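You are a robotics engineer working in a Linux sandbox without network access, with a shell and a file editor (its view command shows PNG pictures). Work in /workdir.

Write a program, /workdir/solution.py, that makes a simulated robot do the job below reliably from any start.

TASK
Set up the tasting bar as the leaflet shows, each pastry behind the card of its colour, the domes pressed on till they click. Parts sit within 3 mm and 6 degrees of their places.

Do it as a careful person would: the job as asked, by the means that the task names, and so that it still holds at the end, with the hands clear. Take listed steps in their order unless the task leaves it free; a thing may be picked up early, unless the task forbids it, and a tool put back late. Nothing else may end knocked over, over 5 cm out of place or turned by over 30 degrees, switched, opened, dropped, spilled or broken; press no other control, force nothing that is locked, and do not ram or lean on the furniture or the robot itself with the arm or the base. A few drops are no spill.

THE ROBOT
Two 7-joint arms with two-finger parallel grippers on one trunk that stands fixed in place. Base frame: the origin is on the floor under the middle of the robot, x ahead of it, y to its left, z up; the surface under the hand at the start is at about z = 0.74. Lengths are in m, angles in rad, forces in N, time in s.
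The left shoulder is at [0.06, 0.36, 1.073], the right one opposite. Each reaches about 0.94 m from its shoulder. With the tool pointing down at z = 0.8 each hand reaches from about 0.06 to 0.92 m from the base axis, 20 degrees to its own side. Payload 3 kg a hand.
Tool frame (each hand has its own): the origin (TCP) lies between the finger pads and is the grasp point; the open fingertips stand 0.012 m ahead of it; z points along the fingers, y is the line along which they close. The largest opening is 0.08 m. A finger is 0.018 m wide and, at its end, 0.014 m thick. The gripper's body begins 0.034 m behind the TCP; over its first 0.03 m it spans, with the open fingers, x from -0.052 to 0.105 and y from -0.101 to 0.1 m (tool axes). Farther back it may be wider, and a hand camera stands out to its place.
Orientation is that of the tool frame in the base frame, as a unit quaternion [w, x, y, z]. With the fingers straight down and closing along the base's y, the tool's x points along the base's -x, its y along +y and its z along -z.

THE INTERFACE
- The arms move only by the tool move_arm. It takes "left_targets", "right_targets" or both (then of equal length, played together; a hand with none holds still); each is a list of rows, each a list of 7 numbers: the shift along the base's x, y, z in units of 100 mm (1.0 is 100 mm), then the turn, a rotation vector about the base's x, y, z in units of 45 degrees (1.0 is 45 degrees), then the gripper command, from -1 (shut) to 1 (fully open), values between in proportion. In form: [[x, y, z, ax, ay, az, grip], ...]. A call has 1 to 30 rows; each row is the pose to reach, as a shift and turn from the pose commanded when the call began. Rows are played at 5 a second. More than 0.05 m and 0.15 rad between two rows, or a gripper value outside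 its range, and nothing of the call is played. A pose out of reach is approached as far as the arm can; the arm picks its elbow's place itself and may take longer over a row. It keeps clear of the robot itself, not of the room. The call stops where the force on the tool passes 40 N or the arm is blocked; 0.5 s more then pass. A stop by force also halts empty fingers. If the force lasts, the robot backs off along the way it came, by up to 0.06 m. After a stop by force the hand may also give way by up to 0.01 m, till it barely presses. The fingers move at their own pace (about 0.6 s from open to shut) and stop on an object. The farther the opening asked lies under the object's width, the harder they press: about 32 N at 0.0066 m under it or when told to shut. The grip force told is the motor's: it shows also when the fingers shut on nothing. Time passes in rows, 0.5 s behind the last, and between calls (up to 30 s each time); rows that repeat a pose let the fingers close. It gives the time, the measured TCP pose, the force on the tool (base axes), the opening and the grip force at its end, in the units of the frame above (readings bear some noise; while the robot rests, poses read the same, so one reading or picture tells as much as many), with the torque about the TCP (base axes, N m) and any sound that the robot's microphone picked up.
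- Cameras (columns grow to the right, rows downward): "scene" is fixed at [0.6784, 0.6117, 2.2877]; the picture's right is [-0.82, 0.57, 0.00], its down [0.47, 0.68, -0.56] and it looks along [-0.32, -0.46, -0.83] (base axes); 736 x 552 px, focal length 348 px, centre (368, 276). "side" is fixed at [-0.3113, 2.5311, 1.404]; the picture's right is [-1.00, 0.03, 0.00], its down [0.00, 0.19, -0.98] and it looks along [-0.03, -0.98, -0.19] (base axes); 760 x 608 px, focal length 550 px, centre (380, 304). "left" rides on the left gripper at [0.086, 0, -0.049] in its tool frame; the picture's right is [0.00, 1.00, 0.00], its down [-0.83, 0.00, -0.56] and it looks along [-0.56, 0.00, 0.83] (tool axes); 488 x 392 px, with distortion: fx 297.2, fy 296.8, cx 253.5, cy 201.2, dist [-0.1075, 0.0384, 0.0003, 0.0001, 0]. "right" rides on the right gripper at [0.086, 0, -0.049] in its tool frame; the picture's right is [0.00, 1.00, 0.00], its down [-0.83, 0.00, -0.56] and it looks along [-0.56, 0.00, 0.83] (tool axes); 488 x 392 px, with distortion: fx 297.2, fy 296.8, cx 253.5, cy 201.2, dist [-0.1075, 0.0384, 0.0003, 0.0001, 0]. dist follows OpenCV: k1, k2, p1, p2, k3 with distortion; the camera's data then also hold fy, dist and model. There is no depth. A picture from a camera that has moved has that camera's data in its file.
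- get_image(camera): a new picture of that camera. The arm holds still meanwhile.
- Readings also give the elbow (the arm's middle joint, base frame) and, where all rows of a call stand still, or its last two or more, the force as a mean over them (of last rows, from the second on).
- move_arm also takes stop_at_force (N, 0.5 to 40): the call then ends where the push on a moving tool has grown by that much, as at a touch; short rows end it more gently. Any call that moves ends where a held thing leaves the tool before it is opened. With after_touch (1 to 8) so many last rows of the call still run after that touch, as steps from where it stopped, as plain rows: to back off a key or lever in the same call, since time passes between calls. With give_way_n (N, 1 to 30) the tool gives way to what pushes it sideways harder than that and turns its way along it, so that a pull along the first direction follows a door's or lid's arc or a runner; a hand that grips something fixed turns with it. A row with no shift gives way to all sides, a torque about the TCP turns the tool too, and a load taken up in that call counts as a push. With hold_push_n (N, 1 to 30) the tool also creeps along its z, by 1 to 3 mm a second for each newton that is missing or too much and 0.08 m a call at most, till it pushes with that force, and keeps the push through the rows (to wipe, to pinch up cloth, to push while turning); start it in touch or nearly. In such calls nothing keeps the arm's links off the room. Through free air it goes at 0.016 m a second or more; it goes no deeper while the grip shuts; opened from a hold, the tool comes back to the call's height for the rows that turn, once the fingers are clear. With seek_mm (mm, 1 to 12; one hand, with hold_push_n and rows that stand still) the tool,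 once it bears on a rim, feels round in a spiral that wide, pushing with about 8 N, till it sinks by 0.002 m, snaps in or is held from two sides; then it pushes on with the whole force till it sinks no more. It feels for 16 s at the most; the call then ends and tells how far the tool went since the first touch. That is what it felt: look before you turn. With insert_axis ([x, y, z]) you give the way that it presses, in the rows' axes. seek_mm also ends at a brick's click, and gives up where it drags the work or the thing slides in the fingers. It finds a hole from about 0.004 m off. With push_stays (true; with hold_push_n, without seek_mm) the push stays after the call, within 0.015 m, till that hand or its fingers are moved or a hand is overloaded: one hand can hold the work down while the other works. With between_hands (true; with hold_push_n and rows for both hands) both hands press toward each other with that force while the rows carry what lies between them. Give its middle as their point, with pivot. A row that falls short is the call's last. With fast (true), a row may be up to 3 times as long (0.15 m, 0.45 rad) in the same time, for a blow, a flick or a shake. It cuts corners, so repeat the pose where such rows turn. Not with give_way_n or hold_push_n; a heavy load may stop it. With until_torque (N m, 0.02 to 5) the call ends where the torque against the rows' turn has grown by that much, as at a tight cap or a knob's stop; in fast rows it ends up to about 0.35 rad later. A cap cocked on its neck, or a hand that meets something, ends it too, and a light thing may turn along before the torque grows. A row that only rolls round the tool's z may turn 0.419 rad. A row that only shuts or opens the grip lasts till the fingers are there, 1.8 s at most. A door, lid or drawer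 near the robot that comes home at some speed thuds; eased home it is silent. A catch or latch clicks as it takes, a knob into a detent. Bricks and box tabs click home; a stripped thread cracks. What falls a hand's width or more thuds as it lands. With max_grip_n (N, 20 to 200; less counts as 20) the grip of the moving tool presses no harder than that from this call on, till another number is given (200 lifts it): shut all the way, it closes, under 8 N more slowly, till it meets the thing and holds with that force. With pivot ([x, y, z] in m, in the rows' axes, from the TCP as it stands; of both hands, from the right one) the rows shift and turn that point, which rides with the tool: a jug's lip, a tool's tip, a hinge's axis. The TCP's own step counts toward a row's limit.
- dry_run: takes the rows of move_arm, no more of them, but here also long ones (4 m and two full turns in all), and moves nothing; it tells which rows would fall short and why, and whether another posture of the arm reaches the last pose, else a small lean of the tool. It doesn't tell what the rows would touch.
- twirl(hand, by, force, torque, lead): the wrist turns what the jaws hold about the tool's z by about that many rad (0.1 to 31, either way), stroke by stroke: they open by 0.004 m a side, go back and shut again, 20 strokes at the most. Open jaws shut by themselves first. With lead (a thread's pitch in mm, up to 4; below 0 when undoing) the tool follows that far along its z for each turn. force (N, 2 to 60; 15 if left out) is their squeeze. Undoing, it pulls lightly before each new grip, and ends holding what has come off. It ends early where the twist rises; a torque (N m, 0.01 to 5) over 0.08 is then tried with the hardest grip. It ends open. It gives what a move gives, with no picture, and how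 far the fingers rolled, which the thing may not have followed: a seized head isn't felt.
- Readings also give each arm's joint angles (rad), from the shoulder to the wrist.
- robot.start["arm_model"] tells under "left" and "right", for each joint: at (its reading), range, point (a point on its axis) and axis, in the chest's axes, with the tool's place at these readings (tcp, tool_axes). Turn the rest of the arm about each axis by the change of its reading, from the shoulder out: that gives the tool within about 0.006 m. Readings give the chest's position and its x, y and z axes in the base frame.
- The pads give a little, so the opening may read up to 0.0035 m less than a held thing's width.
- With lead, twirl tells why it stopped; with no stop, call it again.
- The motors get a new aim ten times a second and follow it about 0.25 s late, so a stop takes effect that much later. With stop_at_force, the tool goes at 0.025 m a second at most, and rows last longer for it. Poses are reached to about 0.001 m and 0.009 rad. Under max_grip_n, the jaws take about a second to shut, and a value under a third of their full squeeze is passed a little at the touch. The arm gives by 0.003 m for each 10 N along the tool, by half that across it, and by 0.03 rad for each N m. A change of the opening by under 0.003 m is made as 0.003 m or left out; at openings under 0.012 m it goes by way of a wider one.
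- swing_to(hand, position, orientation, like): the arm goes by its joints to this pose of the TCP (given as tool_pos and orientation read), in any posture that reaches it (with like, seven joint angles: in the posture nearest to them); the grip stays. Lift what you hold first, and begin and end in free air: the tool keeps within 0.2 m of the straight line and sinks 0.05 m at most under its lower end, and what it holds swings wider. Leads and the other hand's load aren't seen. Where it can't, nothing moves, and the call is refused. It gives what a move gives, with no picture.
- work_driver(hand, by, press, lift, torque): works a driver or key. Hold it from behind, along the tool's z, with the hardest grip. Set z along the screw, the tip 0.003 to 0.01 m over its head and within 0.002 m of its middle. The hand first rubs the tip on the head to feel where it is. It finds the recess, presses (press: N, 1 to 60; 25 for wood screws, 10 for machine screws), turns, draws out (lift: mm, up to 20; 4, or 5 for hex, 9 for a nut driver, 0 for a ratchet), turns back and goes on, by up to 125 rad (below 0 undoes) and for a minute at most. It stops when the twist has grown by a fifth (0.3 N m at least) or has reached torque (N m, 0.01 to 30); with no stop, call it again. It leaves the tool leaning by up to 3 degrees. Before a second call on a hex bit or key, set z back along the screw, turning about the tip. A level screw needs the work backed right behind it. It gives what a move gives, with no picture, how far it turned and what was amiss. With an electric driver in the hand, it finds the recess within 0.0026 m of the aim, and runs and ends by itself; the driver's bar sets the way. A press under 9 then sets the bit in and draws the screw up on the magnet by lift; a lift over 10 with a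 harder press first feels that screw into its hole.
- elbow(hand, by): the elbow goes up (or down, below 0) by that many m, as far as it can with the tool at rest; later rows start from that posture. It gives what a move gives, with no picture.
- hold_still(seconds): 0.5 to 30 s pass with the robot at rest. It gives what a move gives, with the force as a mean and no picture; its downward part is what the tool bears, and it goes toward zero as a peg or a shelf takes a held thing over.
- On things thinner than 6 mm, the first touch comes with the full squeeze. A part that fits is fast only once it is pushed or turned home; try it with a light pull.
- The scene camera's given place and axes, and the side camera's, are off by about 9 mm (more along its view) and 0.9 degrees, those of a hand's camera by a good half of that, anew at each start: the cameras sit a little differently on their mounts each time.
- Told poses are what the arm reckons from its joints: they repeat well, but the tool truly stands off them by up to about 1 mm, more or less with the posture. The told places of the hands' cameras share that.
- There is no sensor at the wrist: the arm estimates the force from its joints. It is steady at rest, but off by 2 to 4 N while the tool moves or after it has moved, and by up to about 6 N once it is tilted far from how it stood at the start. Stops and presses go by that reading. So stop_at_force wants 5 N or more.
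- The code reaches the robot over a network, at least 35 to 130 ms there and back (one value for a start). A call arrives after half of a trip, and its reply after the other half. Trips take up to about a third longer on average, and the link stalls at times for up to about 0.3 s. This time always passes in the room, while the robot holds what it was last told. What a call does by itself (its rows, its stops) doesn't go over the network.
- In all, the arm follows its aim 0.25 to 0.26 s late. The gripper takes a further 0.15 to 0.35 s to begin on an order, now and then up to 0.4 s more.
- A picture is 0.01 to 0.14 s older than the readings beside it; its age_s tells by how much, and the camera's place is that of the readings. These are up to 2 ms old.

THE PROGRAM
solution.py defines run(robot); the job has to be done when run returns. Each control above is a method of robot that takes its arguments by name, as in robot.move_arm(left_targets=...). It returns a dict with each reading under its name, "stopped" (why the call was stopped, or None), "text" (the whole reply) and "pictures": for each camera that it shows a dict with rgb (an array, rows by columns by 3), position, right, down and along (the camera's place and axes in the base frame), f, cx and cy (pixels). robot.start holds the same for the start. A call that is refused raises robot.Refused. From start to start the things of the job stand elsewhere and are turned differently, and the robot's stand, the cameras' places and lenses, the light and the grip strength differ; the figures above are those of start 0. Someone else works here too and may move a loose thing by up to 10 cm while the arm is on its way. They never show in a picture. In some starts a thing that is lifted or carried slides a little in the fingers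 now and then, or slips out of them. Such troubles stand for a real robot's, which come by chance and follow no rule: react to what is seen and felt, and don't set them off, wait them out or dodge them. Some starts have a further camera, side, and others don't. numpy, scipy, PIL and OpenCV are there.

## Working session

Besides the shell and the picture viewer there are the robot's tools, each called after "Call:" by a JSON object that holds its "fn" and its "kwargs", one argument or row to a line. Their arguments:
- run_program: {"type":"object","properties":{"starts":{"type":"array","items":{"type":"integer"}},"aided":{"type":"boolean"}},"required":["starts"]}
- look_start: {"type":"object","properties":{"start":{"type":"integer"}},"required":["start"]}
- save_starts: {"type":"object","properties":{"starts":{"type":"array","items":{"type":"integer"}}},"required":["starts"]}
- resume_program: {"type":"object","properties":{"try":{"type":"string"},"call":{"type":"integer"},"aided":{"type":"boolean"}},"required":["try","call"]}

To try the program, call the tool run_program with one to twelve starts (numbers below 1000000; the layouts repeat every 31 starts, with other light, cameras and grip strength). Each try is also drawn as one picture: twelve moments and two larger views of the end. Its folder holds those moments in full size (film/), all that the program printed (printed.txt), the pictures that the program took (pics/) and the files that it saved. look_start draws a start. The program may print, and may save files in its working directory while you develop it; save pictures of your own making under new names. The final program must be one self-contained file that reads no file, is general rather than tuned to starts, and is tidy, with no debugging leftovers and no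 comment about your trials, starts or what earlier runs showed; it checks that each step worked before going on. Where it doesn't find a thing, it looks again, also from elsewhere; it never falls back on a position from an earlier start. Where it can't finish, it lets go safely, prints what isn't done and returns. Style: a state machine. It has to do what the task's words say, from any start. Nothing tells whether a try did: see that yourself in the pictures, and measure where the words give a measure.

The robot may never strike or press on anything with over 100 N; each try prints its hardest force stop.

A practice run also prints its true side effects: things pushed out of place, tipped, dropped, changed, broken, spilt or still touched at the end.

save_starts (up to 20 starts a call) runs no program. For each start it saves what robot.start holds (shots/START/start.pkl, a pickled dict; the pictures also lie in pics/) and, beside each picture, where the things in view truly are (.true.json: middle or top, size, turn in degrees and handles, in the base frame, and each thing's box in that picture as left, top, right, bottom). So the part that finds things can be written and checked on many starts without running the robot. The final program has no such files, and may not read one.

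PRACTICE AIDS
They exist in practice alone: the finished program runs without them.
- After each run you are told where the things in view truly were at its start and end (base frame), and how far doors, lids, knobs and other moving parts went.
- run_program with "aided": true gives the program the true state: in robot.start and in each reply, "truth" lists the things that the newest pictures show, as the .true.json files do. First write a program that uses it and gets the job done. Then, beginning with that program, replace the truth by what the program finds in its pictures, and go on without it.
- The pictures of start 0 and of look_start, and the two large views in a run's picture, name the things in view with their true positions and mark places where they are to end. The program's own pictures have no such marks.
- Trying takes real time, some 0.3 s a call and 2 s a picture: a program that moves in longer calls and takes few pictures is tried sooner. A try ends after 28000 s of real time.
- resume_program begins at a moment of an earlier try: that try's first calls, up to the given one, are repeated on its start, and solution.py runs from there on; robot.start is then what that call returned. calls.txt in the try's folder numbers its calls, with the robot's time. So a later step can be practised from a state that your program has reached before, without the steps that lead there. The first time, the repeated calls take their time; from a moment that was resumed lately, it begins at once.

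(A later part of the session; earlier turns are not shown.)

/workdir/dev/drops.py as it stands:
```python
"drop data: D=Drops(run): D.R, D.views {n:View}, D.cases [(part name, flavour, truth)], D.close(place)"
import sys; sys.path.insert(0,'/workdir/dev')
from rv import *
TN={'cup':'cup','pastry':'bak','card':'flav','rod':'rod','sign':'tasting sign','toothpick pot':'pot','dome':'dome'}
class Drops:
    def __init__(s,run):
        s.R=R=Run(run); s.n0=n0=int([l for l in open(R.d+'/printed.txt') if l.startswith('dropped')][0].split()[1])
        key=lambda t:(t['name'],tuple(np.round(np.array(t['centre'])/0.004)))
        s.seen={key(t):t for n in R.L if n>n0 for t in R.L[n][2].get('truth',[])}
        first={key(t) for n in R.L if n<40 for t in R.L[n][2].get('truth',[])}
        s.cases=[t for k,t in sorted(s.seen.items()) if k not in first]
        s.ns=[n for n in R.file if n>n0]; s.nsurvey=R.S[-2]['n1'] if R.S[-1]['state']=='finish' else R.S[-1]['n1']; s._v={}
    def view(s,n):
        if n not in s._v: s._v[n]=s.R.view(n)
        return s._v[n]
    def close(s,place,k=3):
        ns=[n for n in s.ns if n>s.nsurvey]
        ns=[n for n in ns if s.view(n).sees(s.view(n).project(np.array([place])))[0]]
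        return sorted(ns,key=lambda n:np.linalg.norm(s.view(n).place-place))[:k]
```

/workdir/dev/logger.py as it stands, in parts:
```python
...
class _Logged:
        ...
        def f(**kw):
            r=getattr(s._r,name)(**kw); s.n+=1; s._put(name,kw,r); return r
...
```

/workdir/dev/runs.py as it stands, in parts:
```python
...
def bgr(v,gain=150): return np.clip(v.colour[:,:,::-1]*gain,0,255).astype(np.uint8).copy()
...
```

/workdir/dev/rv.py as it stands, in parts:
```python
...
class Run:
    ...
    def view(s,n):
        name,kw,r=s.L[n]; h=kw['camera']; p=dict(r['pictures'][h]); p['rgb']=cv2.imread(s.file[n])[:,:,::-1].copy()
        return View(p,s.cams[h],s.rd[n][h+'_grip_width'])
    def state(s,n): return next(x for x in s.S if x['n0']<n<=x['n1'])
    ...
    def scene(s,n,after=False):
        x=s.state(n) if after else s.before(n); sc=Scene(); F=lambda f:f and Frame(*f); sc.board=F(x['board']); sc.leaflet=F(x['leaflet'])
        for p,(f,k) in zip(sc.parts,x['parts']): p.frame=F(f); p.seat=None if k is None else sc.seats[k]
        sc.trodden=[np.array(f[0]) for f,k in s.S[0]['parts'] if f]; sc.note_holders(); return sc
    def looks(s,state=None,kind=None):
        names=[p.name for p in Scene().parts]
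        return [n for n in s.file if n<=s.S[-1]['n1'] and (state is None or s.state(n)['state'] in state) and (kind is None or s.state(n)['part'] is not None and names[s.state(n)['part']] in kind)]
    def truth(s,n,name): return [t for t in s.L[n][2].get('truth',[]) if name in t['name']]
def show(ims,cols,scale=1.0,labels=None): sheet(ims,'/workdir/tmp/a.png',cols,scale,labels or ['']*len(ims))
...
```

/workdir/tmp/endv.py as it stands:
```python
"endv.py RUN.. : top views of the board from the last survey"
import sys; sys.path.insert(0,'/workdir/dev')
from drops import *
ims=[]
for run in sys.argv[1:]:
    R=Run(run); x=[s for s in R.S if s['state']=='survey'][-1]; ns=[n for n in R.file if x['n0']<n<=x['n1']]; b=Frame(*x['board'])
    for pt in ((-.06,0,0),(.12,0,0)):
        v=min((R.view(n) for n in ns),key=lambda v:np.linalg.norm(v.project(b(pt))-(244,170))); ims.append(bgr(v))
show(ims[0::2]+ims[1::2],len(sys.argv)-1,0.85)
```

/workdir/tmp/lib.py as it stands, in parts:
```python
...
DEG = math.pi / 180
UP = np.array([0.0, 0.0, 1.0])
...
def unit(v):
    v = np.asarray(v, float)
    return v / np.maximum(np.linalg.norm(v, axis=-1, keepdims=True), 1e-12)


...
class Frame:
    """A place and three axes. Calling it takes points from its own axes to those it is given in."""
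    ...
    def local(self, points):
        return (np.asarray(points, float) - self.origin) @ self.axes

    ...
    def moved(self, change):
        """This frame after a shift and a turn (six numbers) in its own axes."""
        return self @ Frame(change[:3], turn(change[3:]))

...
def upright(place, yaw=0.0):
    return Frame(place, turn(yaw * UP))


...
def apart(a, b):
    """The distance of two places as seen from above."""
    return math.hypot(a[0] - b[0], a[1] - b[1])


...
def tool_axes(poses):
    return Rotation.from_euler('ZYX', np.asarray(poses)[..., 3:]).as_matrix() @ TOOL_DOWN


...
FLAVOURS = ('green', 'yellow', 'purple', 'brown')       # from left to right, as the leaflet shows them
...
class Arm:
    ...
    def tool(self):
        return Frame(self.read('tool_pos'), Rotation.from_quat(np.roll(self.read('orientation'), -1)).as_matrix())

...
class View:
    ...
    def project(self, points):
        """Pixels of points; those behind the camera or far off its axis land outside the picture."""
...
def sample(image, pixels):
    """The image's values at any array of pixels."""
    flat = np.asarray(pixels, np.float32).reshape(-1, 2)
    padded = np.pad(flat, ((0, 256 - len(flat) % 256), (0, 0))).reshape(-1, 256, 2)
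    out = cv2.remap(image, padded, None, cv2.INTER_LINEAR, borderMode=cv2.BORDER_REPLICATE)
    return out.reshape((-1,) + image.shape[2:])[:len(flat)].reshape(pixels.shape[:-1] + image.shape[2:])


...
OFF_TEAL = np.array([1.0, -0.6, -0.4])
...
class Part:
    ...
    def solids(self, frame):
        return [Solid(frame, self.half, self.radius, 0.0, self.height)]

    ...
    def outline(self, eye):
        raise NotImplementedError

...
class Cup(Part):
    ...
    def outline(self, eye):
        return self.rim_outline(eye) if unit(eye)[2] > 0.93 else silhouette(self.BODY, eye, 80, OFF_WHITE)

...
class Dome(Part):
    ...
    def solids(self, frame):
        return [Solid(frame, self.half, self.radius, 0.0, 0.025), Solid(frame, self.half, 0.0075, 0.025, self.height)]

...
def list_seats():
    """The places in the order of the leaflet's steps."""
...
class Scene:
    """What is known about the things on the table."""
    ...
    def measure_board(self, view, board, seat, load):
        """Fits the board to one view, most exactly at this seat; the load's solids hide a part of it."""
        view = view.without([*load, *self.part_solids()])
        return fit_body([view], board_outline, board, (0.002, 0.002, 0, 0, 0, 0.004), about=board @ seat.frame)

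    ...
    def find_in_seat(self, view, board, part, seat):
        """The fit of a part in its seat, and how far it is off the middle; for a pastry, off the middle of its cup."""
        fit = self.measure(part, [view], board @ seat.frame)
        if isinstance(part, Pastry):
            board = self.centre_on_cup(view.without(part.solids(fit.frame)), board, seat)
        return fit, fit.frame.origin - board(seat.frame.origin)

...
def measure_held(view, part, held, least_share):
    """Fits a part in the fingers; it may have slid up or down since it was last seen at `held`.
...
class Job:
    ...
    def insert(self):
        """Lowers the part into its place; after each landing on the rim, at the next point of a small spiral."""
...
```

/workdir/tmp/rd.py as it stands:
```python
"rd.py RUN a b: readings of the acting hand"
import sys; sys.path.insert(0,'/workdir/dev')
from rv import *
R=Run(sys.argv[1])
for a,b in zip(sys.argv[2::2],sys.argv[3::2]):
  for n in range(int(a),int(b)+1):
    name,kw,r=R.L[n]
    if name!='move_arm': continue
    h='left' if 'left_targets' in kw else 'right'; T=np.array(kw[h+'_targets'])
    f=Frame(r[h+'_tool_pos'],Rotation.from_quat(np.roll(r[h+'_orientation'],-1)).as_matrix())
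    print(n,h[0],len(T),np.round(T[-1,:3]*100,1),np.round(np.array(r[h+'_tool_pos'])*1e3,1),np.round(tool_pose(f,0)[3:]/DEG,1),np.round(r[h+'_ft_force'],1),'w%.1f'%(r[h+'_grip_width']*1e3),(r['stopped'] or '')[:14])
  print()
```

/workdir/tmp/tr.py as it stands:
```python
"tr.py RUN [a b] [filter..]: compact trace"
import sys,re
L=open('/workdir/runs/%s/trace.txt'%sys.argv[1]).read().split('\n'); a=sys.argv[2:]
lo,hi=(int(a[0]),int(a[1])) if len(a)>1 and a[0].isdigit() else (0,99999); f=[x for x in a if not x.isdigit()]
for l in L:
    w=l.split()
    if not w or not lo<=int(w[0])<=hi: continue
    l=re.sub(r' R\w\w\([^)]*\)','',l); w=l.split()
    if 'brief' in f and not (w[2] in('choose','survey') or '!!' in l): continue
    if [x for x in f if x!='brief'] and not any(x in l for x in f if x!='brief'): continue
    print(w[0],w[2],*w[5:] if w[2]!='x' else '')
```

```bash
cd /workdir && cat dev/ev.py && python3 dev/ev.py 033_start{45,46,47,48,49,51}; python3 tmp/endv.py 033_start{45,46,47,48,49,51}
```

```text
"ev.py RUN.. : newest truth of each thing against its seat (mm)"
import sys; sys.path.insert(0,'/workdir/dev')
from rv import *
TN={'cup':'cup','pastry':'bak','card':'flav','rod':'rod','sign':'tasting sign','toothpick pot':'pot'}
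for run in sys.argv[1:]:
    R=Run(run); ns=[n for n in R.L if R.L[n][2].get('truth')][::-1]
    B=[t for n in ns for t in R.truth(n,'board')][0]; board=upright((*B['centre'][:2],.74),B['yaw']*DEG); o=[]
    for seat in list_seats():
        if seat.kind.name not in TN: continue
        at=board(seat.frame.origin); c=None
        for n in ns[:150]:
            c=[t for t in R.truth(n,TN[seat.kind.name]) if (seat.flavour or '') in t['name'] and apart(t['centre'],at)<.012]
            if c: break
        if not c: o.append(seat.kind.name[:2]+':--'); continue
        t=c[0]; d=(board.local(t["centre"])-seat.frame.origin)*1e3-(0,.5,0); dz=d[2]-{'cup':10,'pastry':12,'card':18,'rod':65.5,'sign':20,'toothpick pot':32}[seat.kind.name]
        o.append('%s:%.1f,%.1f'%(seat.kind.name[:2],d[0],d[1])+('z%.0f'%dz if abs(dz)>1.5 else '')+('t%d'%t['tilt'] if t['tilt']>2 else '')+('!' if math.hypot(*d[:2])>2.5 else ''))
    print(run,*o)
033_start45 cu:1.0,0.5 cu:-0.0,0.8 cu:1.0,0.2 cu:1.0,0.6 pa:-0.0,0.5 pa:-1.1,2.8! pa:-0.0,0.2 pa:0.0,0.6 ca:-0.1,1.5t3 ca:-0.1,-0.2 ca:-0.1,1.2t3 ca:-0.1,-0.5t3 to:-1.0,-1.1 ro:0.0,0.3 ro:0.1,-0.2 si:1.1,-1.0
033_start46 cu:-1.0,1.5 cu:-0.0,0.8 cu:-1.0,0.2 cu:-1.0,-0.5 pa:-0.0,0.5 pa:-1.0,0.8 pa:-1.0,1.2 pa:-1.0,0.5 ca:-1.1,0.4 ca:-1.1,-1.2t5 ca:-1.1,-0.8 ca:-1.1,0.5t5 to:0.0,-1.1 ro:0.0,0.3 ro:0.1,-0.2 si:1.1,-1.0
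033_start47 cu:1.0,-0.5 cu:-0.0,-0.2 cu:-0.0,0.2 cu:0.0,0.6 pa:2.0,-0.5 pa:-0.0,0.8 pa:-1.0,1.2 pa:-0.0,1.6 ca:0.9,-1.5 ca:0.9,-1.2 ca:0.9,0.2t4 ca:-0.1,-0.5 to:0.0,-0.1 ro:0.0,-0.7 ro:0.1,-0.2 si:1.0,0.0
033_start48 cu:-0.3,-0.1 cu:-0.2,0.3 cu:1.0,0.8 cu:0.2,0.2 pa:0.7,-1.1 pa:-1.2,0.2 pa:-0.0,0.8 pa:1.1,1.3 ca:0.3,-0.2t3 ca:0.5,-0.8t3 ca:-0.3,-1.4t5 ca:0.8,0.1 to:0.4,-0.5 ro:-0.0,-0.8 ro:-0.6,0.1 si:0.2,-0.9
033_start49 cu:-0.4,0.9 cu:-0.2,0.3 cu:-0.1,1.8 cu:0.2,0.2 pa:-1.4,0.8 pa:-0.3,2.3 pa:-0.1,1.8 pa:-0.7,-0.8 ca:0.2,0.8 ca:0.4,1.2 ca:-0.3,-0.4 ca:-0.2,1.1 to:-0.6,0.5 ro:-0.2,1.1 ro:0.4,0.1 si:0.2,0.1
033_start51 cu:-0.1,2.5 cu:-0.0,1.8 cu:-0.0,1.2 cu:-1.0,0.5 pa:-0.0,1.5 pa:-0.0,1.8 pa:-2.0,2.2! pa:-2.0,1.5! ca:-1.1,0.4 ca:-1.1,0.8 ca:-0.1,1.2t5 ca:-0.1,-0.5t4 to:-- ro:0.0,0.3 ro:0.1,-0.2 si:1.0,0.0
```

View /workdir/tmp/a.png

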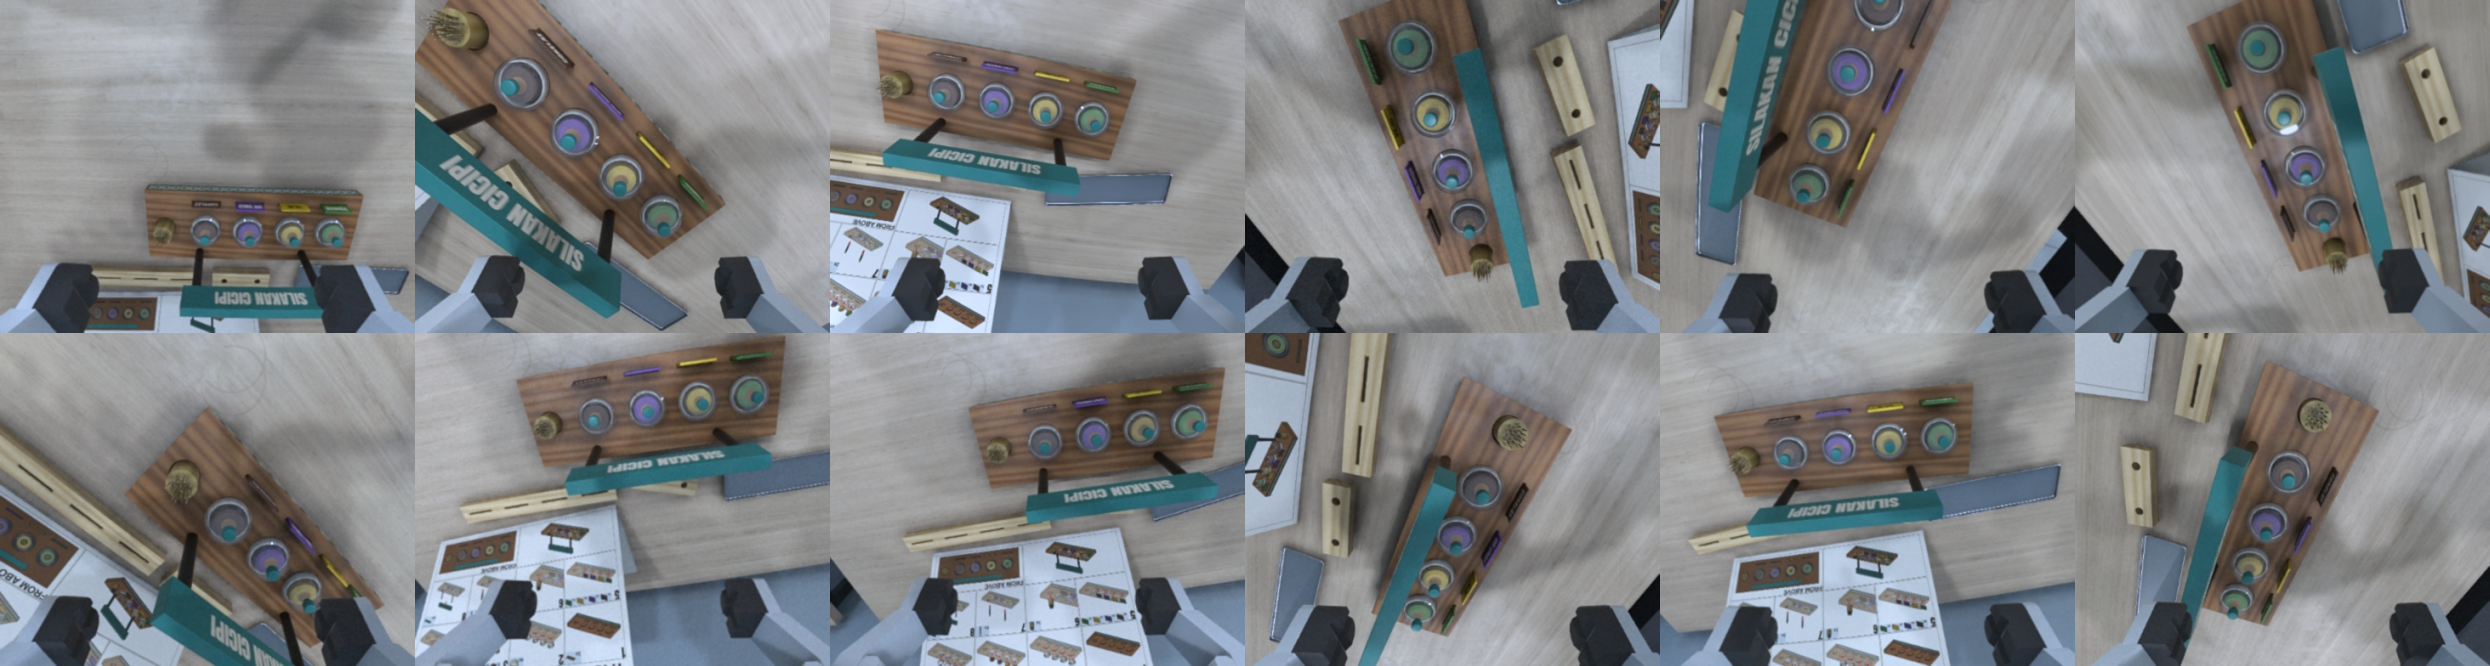

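```bash
cd /workdir && cat > dev/bias.py <<'E'
"bias.py RUN.. : cup and pastry errors (truth) in board and tool axes, with what the program measured"
import sys; sys.path.insert(0,'/workdir/dev')
from rv import *
import re
rows={'cup':[],'pastry':[]}
for run in sys.argv[1:]:
    R=Run(run); ns=[n for n in R.L if R.L[n][2].get('truth')]
    B=[t for n in ns[::-1] for t in R.truth(n,'board')][0]; mine=Frame(*R.S[-1]['board'])
    rods=[t['centre'] for t in R.truth(ns[-1],'rod')]
    board=upright((*B['centre'][:2],.74),mine.yaw).moved((0,.0005,0,0,0,0)); seats=list_seats()
    print(run,'board err',np.round(board.local(mine.origin)[:2]*1e3,1),'yaw %.1f %d'%(mine.yaw/DEG,B['yaw']))
    def tr(n,name,at):
        for m in sorted(ns,key=lambda m:abs(m-n)+100*(m<n)):
            c=[t for t in R.truth(m,name) if apart(t['centre'],at)<.012 and t['centre'][2]>.76]
            if c: return np.array(c[0]['centre'])
    for i,x in enumerate(R.S):
        if x['state']=='check' and x['seat'] is not None and x['seat']<8 and x['next']=='CHOOSE':
            s=seats[x['seat']]; at=board(s.frame.origin); cup=tr(x['n1'],'cup',at); tx=tool_axes(x['goal']*[1,1,1,1,0,0])
            d=cup-at if x['seat']<4 else tr(x['n1'],'bak',at)-cup; d[2]=0
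            sc=R.scene(x['n1'],True); part=sc.parts[x['part']]; v=R.view(x['n1']); b=sc.measure_board(v,sc.board,s,part.solids(part.frame)).frame
            sc.parts=sc.parts; fit,off=sc.find_in_seat(v,b,part,part.seat)
            end=tr(ns[-1],'cup',at)-at if x['seat']<4 else tr(ns[-1],'bak',at)-tr(ns[-1],'cup',at)
            was=R.S[i-2]['state']
            rows[s.kind.name].append(np.r_[(d@board.axes)[:2],(d@tx)[:2],(off@tx)[:2],((end-d)@board.axes)[:2]]*1e3)
            if x['seat']>3: print('  ',s.flavour[:3],was,'true(tool)',np.round(rows['pastry'][-1][2:4],1),'seen',np.round(rows['pastry'][-1][4:6],1),'later',np.round(rows['pastry'][-1][6:],1))
for k,r in rows.items():
    r=np.array(r); print(k,len(r),'board uv, tool xy, seen xy, later uv: mean',np.round(r.mean(0),2),'sd',np.round(r.std(0),2),'seen-true sd',np.round((r[:,4:6]-r[:,2:4]).std(0),2))
E
python3 dev/bias.py 033_start{45,46,47,48,49,51}
```

```text
033_start45 board err [-0.1 -0.6] yaw -91.3 -91
   gre insert true(tool) [-1.4  0.4] seen [-1.8  0.3] later [ 0. -1.]
   gre centre true(tool) [0.2 1.4] seen [-0.7  1.5] later [ 0. -1.]
   gre centre true(tool) [2.2 0.1] seen [0.8 0. ] later [1. 1.]
   pur insert true(tool) [ 0.5 -0.9] seen [0.2 0. ] later [-1.  1.]
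   yel insert true(tool) [0.4 1.4] seen [-0.6  0.9] later [-0.  1.]
   bro insert true(tool) [0.9 0.5] seen [-0.   0.9] later [0. 0.]
033_start46 board err [-0.7 -0.5] yaw -91.3 -91
   gre insert true(tool) [ 1.4 -0.2] seen [ 0.8 -0. ] later [0. 0.]
   yel insert true(tool) [-2.   0.9] seen [-2.5  1.6] later [ 1. -1.]
   yel centre true(tool) [0.7 1.9] seen [-0.3  1.1] later [1. 0.]
   pur insert true(tool) [-1.4 -0.3] seen [-1.5 -0.2] later [-1. -0.]
   pur centre true(tool) [0. 0.] seen [-0.8 -0.4] later [-0.  1.]
   bro insert true(tool) [-1.4 -0.1] seen [-1.8  0. ] later [1. 0.]
   bro centre true(tool) [0. 0.] seen [-0.4  0.4] later [-0.  1.]
033_start47 board err [-0.4 -0.9] yaw -90.7 -91
   gre insert true(tool) [0. 0.] seen [-0.4 -0.7] later [1. 0.]
   yel insert true(tool) [-0.9  0.5] seen [-2.4  0. ] later [0. 0.]
   yel centre true(tool) [-0.9  0.5] seen [-0.1  0.5] later [-1.  1.]
   bro insert true(tool) [ 0.9 -0.5] seen [0.8 0.1] later [1. 1.]
   pur insert true(tool) [0. 0.] seen [-0.2 -0. ] later [-1.  1.]
033_start48 board err [-0.1 -1.1] yaw -93.8 -94
   gre insert true(tool) [ 0.4 -0.9] seen [-1.2 -0.7] later [ 0.1 -1. ]
   gre centre true(tool) [-1.   0.1] seen [-1.1  0.1] later [ 0.1 -1. ]
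   pur insert true(tool) [0. 0.] seen [-0.5  0.3] later [-1.  -0.1]
   yel insert true(tool) [0. 0.] seen [0.1 0. ] later [-1.  -0.1]
   bro insert true(tool) [-1.   0.1] seen [-1.1  0.2] later [-0.1  1. ]
033_start49 board err [-0.3  0.2] yaw -94.1 -94
   yel insert true(tool) [-0.4  0.9] seen [-0.9  0.4] later [-0.1  1. ]
   gre insert true(tool) [-1.4 -0. ] seen [-2.1  0.8] later [-1.9 -1.1]
   gre centre true(tool) [ 0.9 -0.4] seen [0.1 0.2] later [0. 0.]
   bro insert true(tool) [-1.7  1.5] seen [-1.7  1.4] later [ 0.2 -3. ]
   bro centre true(tool) [0. 0.] seen [-0.4 -0.1] later [-0.9 -1.1]
   pur insert true(tool) [0.2 1. ] seen [1.  0.2] later [-1.  -0.1]
033_start51 board err [0.  0.4] yaw -91.3 -91
   gre insert true(tool) [0. 0.] seen [ 0.1 -0.2] later [ 0. -1.]
   yel insert true(tool) [ 2.3 -2. ] seen [ 2.4 -1.3] later [-0.1  3. ]
   yel centre true(tool) [ 0.8 -1.2] seen [ 0.7 -0.8] later [1. 1.]
   pur insert true(tool) [0. 0.] seen [-1.4  0.3] later [-2.  1.]
   bro insert true(tool) [0. 0.] seen [-0.1  0.5] later [-1.  1.]
cup 24 board uv, tool xy, seen xy, later uv: mean [ 0.    0.4  -0.41  0.04 -0.47  0.02 -0.01  0.17] sd [0.53 0.43 0.45 0.5  0.32 0.36 0.7  0.47] seen-true sd [0.43 0.44]
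pastry 34 board uv, tool xy, seen xy, later uv: mean [-0.21  0.12 -0.05  0.13 -0.5   0.22 -0.17  0.14] sd [0.9  0.86 1.01 0.76 1.05 0.63 0.82 1.07] seen-true sd [0.56 0.44]
```

```bash
cd /workdir && cat > tmp/tc.py <<'E'
import sys; sys.path.insert(0,'/workdir/dev')
from rv import *
for run in sys.argv[1:]:
  R=Run(run); ns=[n for n in R.L if R.L[n][2].get('truth')]; P=Scene().parts
  for fl in FLAVOURS:
    last=None; out=[]
    for n in ns:
        if n==0 or n>R.S[-1]['n1']: continue
        t=R.truth(n,fl+' bak')
        if not t or t[0]['centre'][2]<.77 or t[0]['centre'][2]>.782: continue
        c=[c for c in R.truth(n,'cup') if apart(c['centre'],t[0]['centre'])<.01]
        if not c: continue
        cur=np.round(np.r_[t[0]['centre'][:2],c[0]['centre'][:2]]*1e3).astype(int)
        if last is None: base=np.r_[cur[2:],cur[2:]]
        if last is None or (cur!=last).any():
            x=R.state(n); d=cur-base; out.append('%d:%s.%s p%d,%d c%d,%d y%d'%(n,x['state'][:3],P[x['part']].name[:2],*d,t[0]['yaw']))
        last=cur
    print(run[-2:],fl,' | '.join(out))
E
python3 tmp/tc.py 033_start{45,47,51}
```

```text
45 green 165:rel.pa p1,1 c0,0 y84 | 174:cen.pa p0,0 c-1,-1 y84 | 184:cen.pa p-1,0 c-1,-1 y84 | 185:rel.pa p-2,1 c-1,-1 y83 | 370:ins.do p-1,1 c-1,0 y82 | 371:ins.do p-1,1 c-1,-1 y82 | 374:rel.do p-1,0 c-1,-1 y82
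45 yellow 231:rel.pa p1,1 c0,0 y85 | 276:ins.do p1,0 c0,0 y85 | 338:ins.do p1,1 c0,0 y84 | 339:ins.do p3,1 c1,0 y84 | 340:pre.do p2,1 c1,0 y84 | 341:pre.do p3,1 c1,0 y84 | 344:pre.do p3,2 c1,0 y84 | 346:rel.do p2,1 c0,0 y84
45 purple 208:rel.pa p-1,0 c0,0 y84 | 307:ins.do p0,0 c1,0 y84 | 310:pre.do p0,0 c1,-1 y83 | 315:rel.do p0,0 c0,-1 y83 | 403:ins.ca p0,0 c1,-1 y83 | 409:ins.ca p0,0 c0,-1 y83
45 brown 254:rel.pa p0,1 c0,0 y81 | 275:ins.do p1,1 c1,0 y81 | 278:pre.do p1,0 c1,0 y81 | 283:pre.do p1,0 c1,-1 y81
47 green 166:rel.pa p0,0 c0,0 y100 | 356:pre.do p0,0 c0,1 y100 | 384:ins.do p0,0 c0,0 y100 | 388:pre.do p0,-1 c0,0 y100 | 390:pre.do p1,-1 c1,0 y100 | 393:rel.do p0,-1 c0,0 y101
47 yellow 189:rel.pa p1,0 c0,0 y100 | 198:cen.pa p0,0 c0,1 y101 | 355:pre.do p0,1 c0,1 y101 | 357:pre.do p1,1 c0,1 y101
47 purple 248:rel.pa p0,0 c0,0 y104 | 308:ins.do p0,1 c0,1 y104 | 309:ins.do p0,0 c0,0 y104 | 310:ins.do p0,1 c0,1 y104 | 312:ins.do p0,0 c0,0 y104 | 314:ins.do p0,1 c0,0 y104 | 315:ins.do p1,1 c0,1 y104 | 320:ins.do p1,1 c0,0 y105 | 323:pre.do p1,1 c0,1 y104 | 324:pre.do p1,2 c0,1 y104
47 brown 225:rel.pa p0,1 c0,0 y104 | 269:ins.do p1,0 c0,-1 y104 | 279:rel.do p1,0 c0,0 y104
51 green 238:rel.pa p0,0 c0,0 y89 | 721:pre.do p0,0 c1,0 y89
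51 yellow 337:rel.pa p-3,0 c0,0 y93 | 346:cen.pa p-1,0 c0,-1 y94 | 608:ins.do p-1,-1 c-1,-1 y94 | 609:ins.do p-1,-1 c0,-1 y94 | 614:ins.do p-1,-1 c-1,-1 y94 | 615:ins.do p0,-1 c-1,-1 y94 | 619:ins.do p0,-1 c0,-1 y94
51 purple 371:rel.pa p0,0 c0,0 y89 | 531:ins.do p-1,1 c-1,1 y88 | 532:ins.do p0,1 c0,1 y88 | 533:ins.do p0,1 c0,0 y89 | 544:ins.do p0,1 c-1,0 y88 | 547:ins.do p0,1 c0,0 y88 | 549:ins.do p0,1 c-1,-1 y89 | 552:ins.do p-1,1 c-1,0 y90 | 553:ins.do p0,1 c-1,0 y89 | 554:ins.do p1,1 c0,0 y90 | 556:ins.do p0,1 c-1,-1 y90 | 558:ins.do p1,1 c-1,0 y90 | 559:ins.do p1,1 c0,0 y90 | 565:ins.do p1,2 c-1,0 y91 | 566:ins.do p2,2 c0,0 y91 | 797:ins.ca p1,2 c0,0 y91
51 brown 394:rel.pa p0,0 c0,0 y86 | 475:ins.do p1,0 c1,0 y86 | 476:ins.do p1,1 c1,0 y86 | 480:ins.do p2,2 c1,1 y86 | 486:ins.do p2,2 c1,0 y85 | 487:ins.do p1,2 c0,0 y85 | 490:ins.do p2,1 c1,0 y85 | 492:ins.do p2,2 c1,1 y85 | 493:ins.do p2,1 c1,0 y85 | 496:ins.do p2,2 c1,1 y85 | 497:ins.do p3,2 c1,1 y85 | 498:ins.do p2,2 c1,1 y85 | 503:pre.do p3,2 c1,1 y84 | 511:rel.do p2,2 c1,1 y85 | 620:ins.do p3,2 c1,1 y85 | 796:ins.ca p2,2 c1,1 y85
```

```bash
cd /workdir && python3 tmp/tr.py 033_start51 462 575 | cut -c1-210; python3 tmp/rd.py 033_start51 472 512 | cut -c1-170
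```

```text
467 carry dome r
469 aim dome r H(0.0,0.0 p0.0 y0.0 0.00 0) B(0.2,0.3 0.93 96) H(0.0,0.0 p0.0 y0.0 0.00 0) B(0.4,0.5 0.90 88)
473 insert dome r left22.5
477 aim dome r H(0.0,0.0 p0.0 y0.0 0.00 0) B(0.2,0.6 0.85 82)
478 insert dome r left22.6
482 aim dome r H(0.0,0.0 p0.0 y0.0 0.00 0) B(0.4,0.5 0.86 83)
483 insert dome r left23.2
487 aim dome r H(0.0,0.0 p0.0 y0.0 0.00 0) B(0.5,0.7 0.82 80)
488 insert dome r left24.5
493 aim dome r H(0.0,0.0 p0.0 y0.0 0.00 0) B(0.2,0.6 0.85 84)
494 insert dome r left28.5
498 aim dome r H(0.0,0.0 p0.0 y0.0 1.00 13) B(0.1,0.3 0.91 87)
499 insert dome r left21.4
502 press dome r
510 release dome r
512 check dome r B(0.3,0.5 0.96 130) M(0.7,1.1 1.00 40)
513 choose dome r cost 1 yaw -40>-41 pitch 0 Seat
513 approach dome r M(0.5,-1.0 1.00 40)
517 grasp dome r M(0.5,-0.3 0.86 37) H(0.0,0.0 p0.0 y0.0 0.00 0)
524 carry dome r
526 aim dome r H(0.0,0.0 p0.0 y0.0 0.00 0) B(0.4,0.1 0.96 145) H(0.0,0.0 p0.0 y0.0 0.00 0) B(0.2,0.4 0.91 101)
530 insert dome r left27.6
534 aim dome r H(0.0,0.0 p0.0 y0.0 0.00 0) B(0.1,0.5 0.91 99)
535 insert dome r left25.2
539 aim dome r H(0.0,0.0 p0.0 y0.0 0.00 0) B(0.3,0.3 0.91 100)
540 insert dome r left24.9
544 aim dome r H(0.0,0.0 p0.0 y0.0 0.00 0) B(0.2,0.4 0.86 95)
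545 insert dome r left25.1
549 aim dome r H(0.0,0.0 p0.0 y0.0 0.00 0) B(0.4,0.5 0.87 97)
550 insert dome r left24.6
556 aim dome r H(0.0,0.0 p0.0 y0.0 0.00 0) B(0.4,0.4 0.86 94)
557 insert dome r left29.0
561 aim dome r H(0.0,0.0 p0.0 y0.0 1.00 19) B(0.7,0.5 0.87 105)
562 insert dome r left20.9
566 press dome r
573 release dome r
575 check dome r B(0.2,0.2 0.97 165) M(0.7,-0.0 1.00 40)
472 r 10 [  0.    0.6 -40. ] [626.2 -64.5 835.9] [-41.5   0.5  -0.2] [ 1.4 -0.6  1.2] w14.6 
474 r 3 [-0.  -0.3 -8.1] [626.  -65.1 828.5] [-41.5  -0.1  -0.1] [1.3 0.3 0.4] w14.6 
475 r 15 [  0.2   0.3 -29.7] [626.9 -64.2 821.4] [-41.5  -0.1  -0.1] [0.8 0.3 0.9] w14.6 stopped in row
476 r 12 [  0.    0.  -22.6] [626.5 -64.  821.3] [-41.5  -0.   -0.1] [0.5 0.5 0.4] w14.6 stopped in row
477 r 3 [ 0.  0. 11.] [626.1 -64.6 832. ] [-41.5  -0.1  -0.1] [ 0.9  0.4 -0.5] w14.6 
479 r 2 [ 0.7  0.2 -4.2] [626.6 -65.3 828.2] [-41.5   0.3   0.2] [ 0.3 -0.8  0.6] w14.6 
480 r 15 [  0.2   0.9 -29.4] [627.3 -63.4 821.4] [-41.5  -0.   -0.1] [ 0.9 -0.1  1.6] w14.6 stopped in row
481 r 12 [  0.    0.  -22.6] [627.3 -63.3 821.4] [-41.5  -0.   -0.1] [ 1.2 -0.3  1.7] w14.6 stopped in row
482 r 3 [ 0.  0. 11.] [627.2 -63.1 831.6] [-41.5  -0.1  -0.1] [ 1.7 -0.1 -1.2] w14.6 
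484 r 1 [ 0.3 -2.  -3.8] [627.4 -65.6 828.5] [-41.5  -0.1  -0.1] [1.1 0.7 0. ] w14.6 
485 r 15 [  0.1   0.5 -29.7] [628.5 -65.  822.4] [-41.5   0.2   0.2] [0.5 0.2 3.4] w14.6 stopped in row
486 r 12 [  0.    0.  -23.6] [628.3 -64.6 822. ] [-41.5   0.2   0.2] [ 0.6 -0.4  4.9] w14.6 stopped in row
487 r 3 [ 0.  0. 11.] [627.7 -65.  832.2] [-41.5   0.3   0.1] [ 1.1  0.5 -0.4] w14.6 
489 r 2 [-0.3  1.3 -6.2] [627.4 -63.8 826.1] [-41.4  -0.1  -0.1] [1.2 0.8 0.6] w14.6 
490 r 15 [ -0.    0.1 -29.1] [627.9 -63.5 824.7] [-41.5   0.3   0.1] [1.  0.5 0.1] w14.6 stopped in row
491 r 14 [  0.    0.  -27.7] [627.3 -63.5 821.7] [-41.4   0.2   0.3] [ 0.8 -0.4  2.8] w14.6 stopped in row
492 r 13 [  0.    0.  -24.7] [627.7 -63.3 821.5] [-41.5   0.3   0.2] [ 1.2 -0.1  2.9] w14.6 stopped in row
493 r 3 [ 0.  0. 11.] [626.9 -63.5 831.9] [-41.5   0.3   0.2] [1.9 0.8 0.7] w14.6 
495 r 2 [-1.3 -1.  -6.4] [625.8 -64.3 825.5] [-41.4  -0.1  -0.1] [ 1.9 -0.4  0.8] w14.6 
496 r 15 [ -0.2  -0.2 -29. ] [626.3 -63.9 825.2] [-41.4  -0.1  -0.1] [ 1.4 -0.4  0.7] w14.6 stopped in row
497 r 15 [  0.    0.  -28.7] [626.4 -64.7 825. ] [-41.5  -0.   -0.1] [1.5 0.3 0.3] w14.6 stopped in row
498 r 3 [ 0.  0. 11.] [625.2 -65.1 835.8] [-41.5  -0.   -0.1] [ 1.4 -0.1 -0.1] w14.6 
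500 r 2 [ 1.9  1.2 -6.8] [627.  -63.5 829.2] [-41.5  -0.   -0.1] [ 0.9 -0.4  1.2] w14.6 
501 r 15 [  0.1  -0.4 -29.2] [627.8 -63.9 821.4] [-41.5   0.3   0.2] [0.5 1.2 2.1] w14.6 stopped in row
502 r 11 [  0.    0.  -21.4] [627.8 -63.8 821.4] [-41.5   0.3   0.2] [1.1 1.1 1.7] w14.6 stopped in row
503 r 3 [-0.  -0.  -1.5] [627.8 -63.7 821.1] [-41.4   0.2   0.2] [0.4 1.  4.5] w14.6 
504 r 3 [-0.  -0.  -1.5] [627.9 -63.6 821. ] [-41.4   0.1   0.1] [-0.3  0.4  6.6] w14.6 
505 r 3 [-0.  -0.  -1.5] [628.  -63.5 820.9] [-41.4   0.1   0.1] [-1.1  0.   8.6] w14.6 
506 r 3 [-0.  -0.  -1.5] [628.4 -63.6 820.6] [-41.4   0.3   0.2] [-2.4  0.4 12.4] w14.6 
507 r 3 [-0.  -0.  -1.5] [628.2 -63.4 820.5] [-41.4   0.2   0.3] [-1.3 -0.2 13.9] w14.6 
508 r 3 [-0.  -0.  -1.5] [628.5 -63.5 820.3] [-41.4   0.3   0.4] [-2.1  0.3 15.7] w14.6 
509 r 3 [-0.  -0.  -1.5] [628.1 -63.2 819.5] [-41.4   0.3   0.4] [-5.6 -1.3 19.1] w14.6 
510 r 3 [0.  0.  5.1] [628.1 -63.2 819.6] [-41.5   0.3   0.2] [-0.7 -0.8  8.1] w14.6 
511 r 3 [0. 0. 0.] [628.  -63.3 819. ] [-41.5   0.3   0.2] [0.3 0.8 0.7] w23.5 
512 r 6 [ 0.  0. 60.] [627.2 -63.9 875.5] [-41.5   0.3   0.2] [2.1 1.  0.6] w23.5 
```

```bash
cd /workdir && cat > dev/domes.py <<'E'
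"domes.py RUN.. : each landing of a dome: height over its final seat, and tool offset from its final place (mm)"
import sys; sys.path.insert(0,'/workdir/dev')
from rv import *
P=Scene().parts; A=[]
for run in sys.argv[1:]:
    R=Run(run); cur=[]
    for i,x in enumerate(R.S):
        if x['part'] is None or P[x['part']].name!='dome': continue
        def pos(n): 
            h='left' if any('left_targets' in R.L[m][1] for m in range(x['n0']+1,x['n1']+1)) else 'right'
            return np.array(R.rd[n][h+'_tool_pos'])*1e3,np.array(R.rd[n][h+'_ft_force'])
        if x['state']=='grasp': cur=[]
        if x['state']=='insert':
            n=x['n1'] if x['next']=='PRESS' else x['n1']-1; cur.append((pos(n)[0],R.S[i-1]['goal'][:3]*1e3,pos(x['n0']+1)[0],R.S[i-1]['goal'][4]/DEG))
        if x['state']=='press': f=max(pos(n)[1][2] for n in range(x['n0']+1,x['n1']+1))
        if x['state']=='release' and cur:
            end=pos(x['n0']+1)[0]
            print(run[-3:],'p%.0f F%.0f goal-end %.1f,%.1f,%.1f:'%(cur[0][3],f,*(cur[0][1]-end)),' | '.join('%.1f,%.1f z%.1f'%tuple(p-end) for p,g,b,_ in cur))
            A.append(np.r_[cur[0][0]-cur[0][1],cur[0][2]-cur[0][1]])
print('touch-goal, before-goal',np.round(np.mean(A,0),2),np.round(np.std(A,0),2))
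E
python3 dev/domes.py 033_start{45,46,47,48,49,51} 031_start{2,7,10}
```

```text
t45 p-0 F21 goal-end -0.5,0.4,1.5: 0.3,0.5 z1.1
t45 p-0 F11 goal-end -0.6,-0.5,1.2: -0.1,-0.4 z1.3
t45 p-10 F12 goal-end -0.3,-0.3,1.2: 0.7,0.2 z1.1
t45 p-20 F0 goal-end -0.4,0.3,1.0: -0.3,1.0 z0.0
t46 p-0 F9 goal-end 0.2,-0.5,0.0: 1.1,0.0 z1.3
t46 p-0 F18 goal-end -1.0,-0.8,1.7: -0.5,-0.4 z1.3
t46 p-0 F10 goal-end -0.8,-0.5,1.1: 0.2,-0.1 z1.2
t46 p0 F15 goal-end -0.2,-0.5,1.5: 0.1,-0.1 z1.1
t47 p0 F15 goal-end -0.1,-0.1,0.7: 0.6,-0.2 z1.2
t47 p-0 F13 goal-end -0.2,-0.8,-2.1: 0.2,-0.6 z1.5 | -0.2,0.7 z1.0 | 0.4,-1.1 z5.3 | 0.4,0.1 z1.1
t47 p0 F16 goal-end -1.0,-0.2,2.1: -0.4,0.1 z1.3
t47 p0 F18 goal-end -0.7,0.3,-0.1: -0.4,0.2 z1.1
t48 p0 F16 goal-end -0.5,-0.7,1.2: -0.2,-0.6 z1.3
t48 p0 F16 goal-end -0.2,0.2,0.5: -0.2,-0.4 z1.4
t48 p-0 F19 goal-end -0.3,-0.2,0.8: -0.5,0.5 z1.1
t48 p-0 F13 goal-end -0.5,-0.8,1.4: 0.6,-0.1 z1.3
t49 p0 F20 goal-end -1.5,-0.3,1.2: -0.6,-0.2 z1.4
t49 p0 F14 goal-end -0.0,-0.9,1.0: -0.2,-0.4 z1.2
t49 p0 F19 goal-end -0.7,-0.0,0.5: 0.4,0.1 z1.1
t49 p-0 F14 goal-end -0.4,-1.3,0.7: 0.4,-1.1 z4.8 | 0.6,-0.1 z1.5
t51 p0 F19 goal-end -1.8,-1.5,-0.2: -1.5,-0.7 z2.3 | -0.7,0.0 z2.4 | 0.3,-1.3 z3.0 | -0.3,0.0 z2.5 | -1.6,-1.4 z6.0 | -0.2,-0.5 z2.4
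t51 p0 F15 goal-end 0.5,0.1,-6.0: 0.9,0.2 z1.6 | 0.8,0.7 z1.8 | 0.1,0.6 z1.7 | 0.4,-1.0 z1.8 | 1.2,0.3 z1.4 | -1.5,-1.1 z5.4 | 0.8,-0.5 z1.3
t51 p-0 F10 goal-end 0.1,0.5,-3.6: 0.1,0.4 z1.1 | 0.2,0.0 z1.1 | 0.6,-1.4 z1.4 | 0.8,0.7 z5.1 | 0.2,-0.6 z1.2
t51 p-0 F16 goal-end -0.5,-0.5,1.0: -0.1,0.0 z1.2
rt2 p0 F19 goal-end -0.5,-0.6,1.0: -0.5,-0.3 z1.3
rt2 p0 F11 goal-end -0.4,0.3,2.1: 0.3,0.2 z3.0
rt2 p0 F19 goal-end -0.4,-1.1,0.7: -0.4,-0.7 z1.8
rt7 p-0 F19 goal-end -0.2,-0.0,0.5: 0.0,0.0 z0.0
rt7 p-0 F16 goal-end -0.9,-0.5,1.6: 0.0,-0.6 z0.8
rt7 p-0 F11 goal-end 0.2,-0.5,2.2: 0.5,0.1 z1.0
rt7 p-0 F17 goal-end -0.4,-0.9,2.5: 0.2,-0.5 z1.3
t10 p0 F19 goal-end 0.3,-0.2,1.0: 0.2,0.5 z0.9
t10 p-0 F16 goal-end -0.3,0.5,0.9: -0.7,0.3 z1.1
t10 p-0 F11 goal-end 0.2,-0.2,1.0: 0.3,0.0 z1.0
t10 p10 F17 goal-end -0.8,-0.6,0.3: -0.2,-0.9 z1.2
touch-goal, before-goal [ 0.43  0.25  0.7  -0.04  0.03  8.95] [0.4  0.32 1.79 0.35 0.34 0.98]
```

```bash
cd /workdir && cat > tmp/dbg6.py <<'E'
import sys; sys.path.insert(0,'/workdir/dev')
from rv import *
ims=[];lab=[]
for run,ns in (('033_start51',(466,470,473,499,524,527,530,562)),('033_start47',(290,300)),('033_start45',(270,300))):
    R=Run(run)
    for n in ns:
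        n=min([m for m in R.looks(('grasp','aim'),('dome',)) if R.rd[m][R.L[m][1]['camera']+'_grip_width']<.02],key=lambda m:abs(m-n)); v=R.view(n); x=R.state(n); part=Dome(); f=v.tool@Frame(*x['held'])
        im=bgr(v); im[v.clear==0]=(im[v.clear==0]*0.7+(0,0,60)).astype(np.uint8); im=cv2.resize(im,None,fx=3,fy=3,interpolation=cv2.INTER_CUBIC)
        for q in (v.project(f(part.outline(f.local(v.place))[:,:3]))+.5)*3: cv2.circle(im,(int(q[0]),int(q[1])),1,(0,255,255),-1)
        c=(v.project(v.tool.origin)*3).astype(int); y0=min(c[1]-270,im.shape[0]-400); ims.append(im[y0:y0+400,c[0]-200:c[0]+200]); lab.append(f'{run[-2:]}:{n}')
show(ims,4,1.0,lab)
E
python3 tmp/dbg6.py
```

```text
(no output)
```

View /workdir/tmp/a.png

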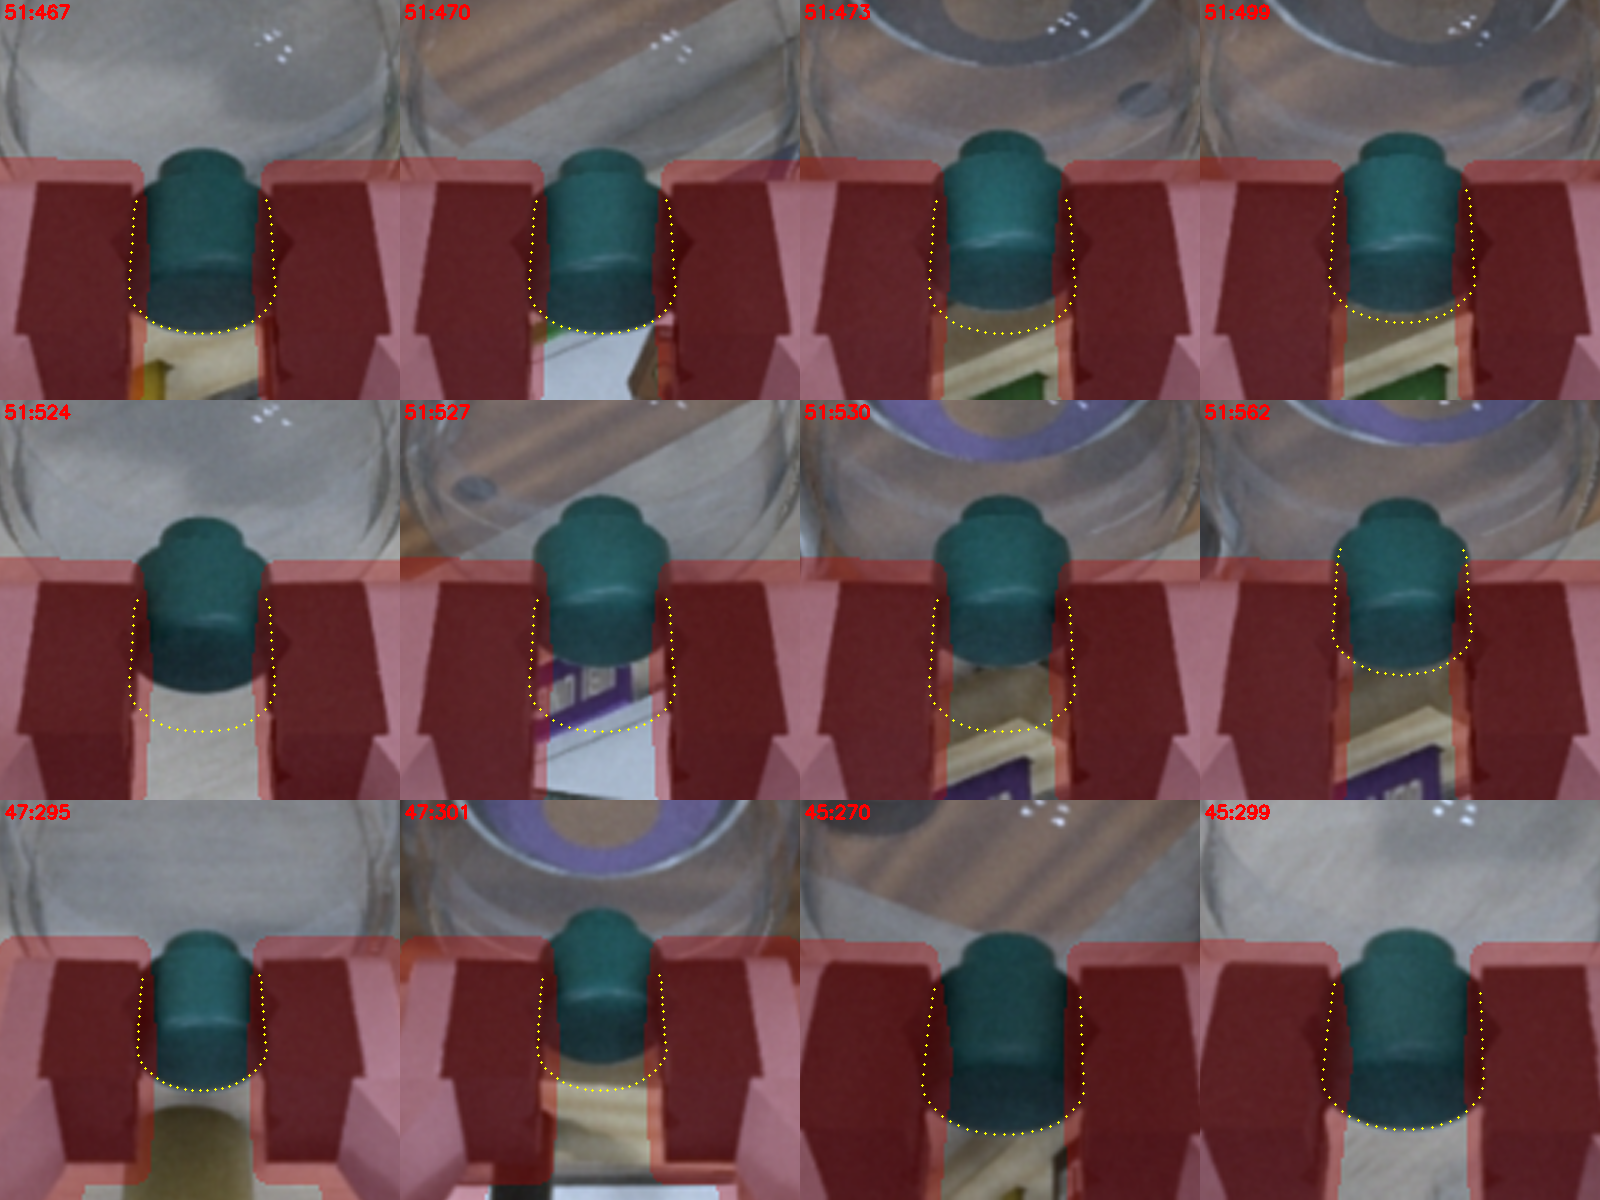

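```bash
cd /workdir && cat > tmp/dbg7.py <<'E'
import sys; sys.path.insert(0,'/workdir/dev')
from rv import *
# heights of knob top (far edge) and stem foot (near edge) from the teal mask along the middle line
for run in ('033_start45','033_start46','033_start47','033_start48'):
    R=Run(run); o=[]
    for n in R.looks(('grasp',),('dome',)):
        if R.rd[n][R.L[n][1]['camera']+'_grip_width']>.02: continue
        v=R.view(n); x=R.state(n); f=v.tool@Frame(*x['held']); eye=f.local(v.place); d=unit(eye*[1,1,0]); z=np.arange(.015,.05,.0001)
        def edge(r,sgn):
            c=sample(v.colour,v.project(f(r*d+z[:,None]*UP))); m=(c@OFF_TEAL); g=np.gradient(cv2.GaussianBlur(m[:,None],(0,0),2)[:,0])*sgn; return z[np.argmax(g)]*1e3
        fit=measure_held(v,Dome(),Frame(*x['held']),.7)
        o.append('%.1f %.1f (%d/%d)'%(edge(-.0065,1),edge(.005,-1),fit.count,fit.seen))
    print(run,*o)
E
python3 tmp/dbg7.py
```

```text
033_start45 40.3 25.5 (10/13) 40.0 25.6 (9/13) 40.1 25.4 (13/13) 40.0 46.6 (11/11)
033_start46 39.7 25.1 (8/13) 40.1 25.0 (13/13) 39.0 25.3 (12/12) 38.9 25.2 (12/13)
033_start47 40.5 25.9 (11/13) 40.3 25.5 (7/12) 41.0 26.2 (9/13) 39.4 25.7 (13/13)
033_start48 40.4 25.5 (8/13) 39.6 25.3 (14/14) 40.0 25.1 (13/13) 39.7 24.9 (10/13)
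```

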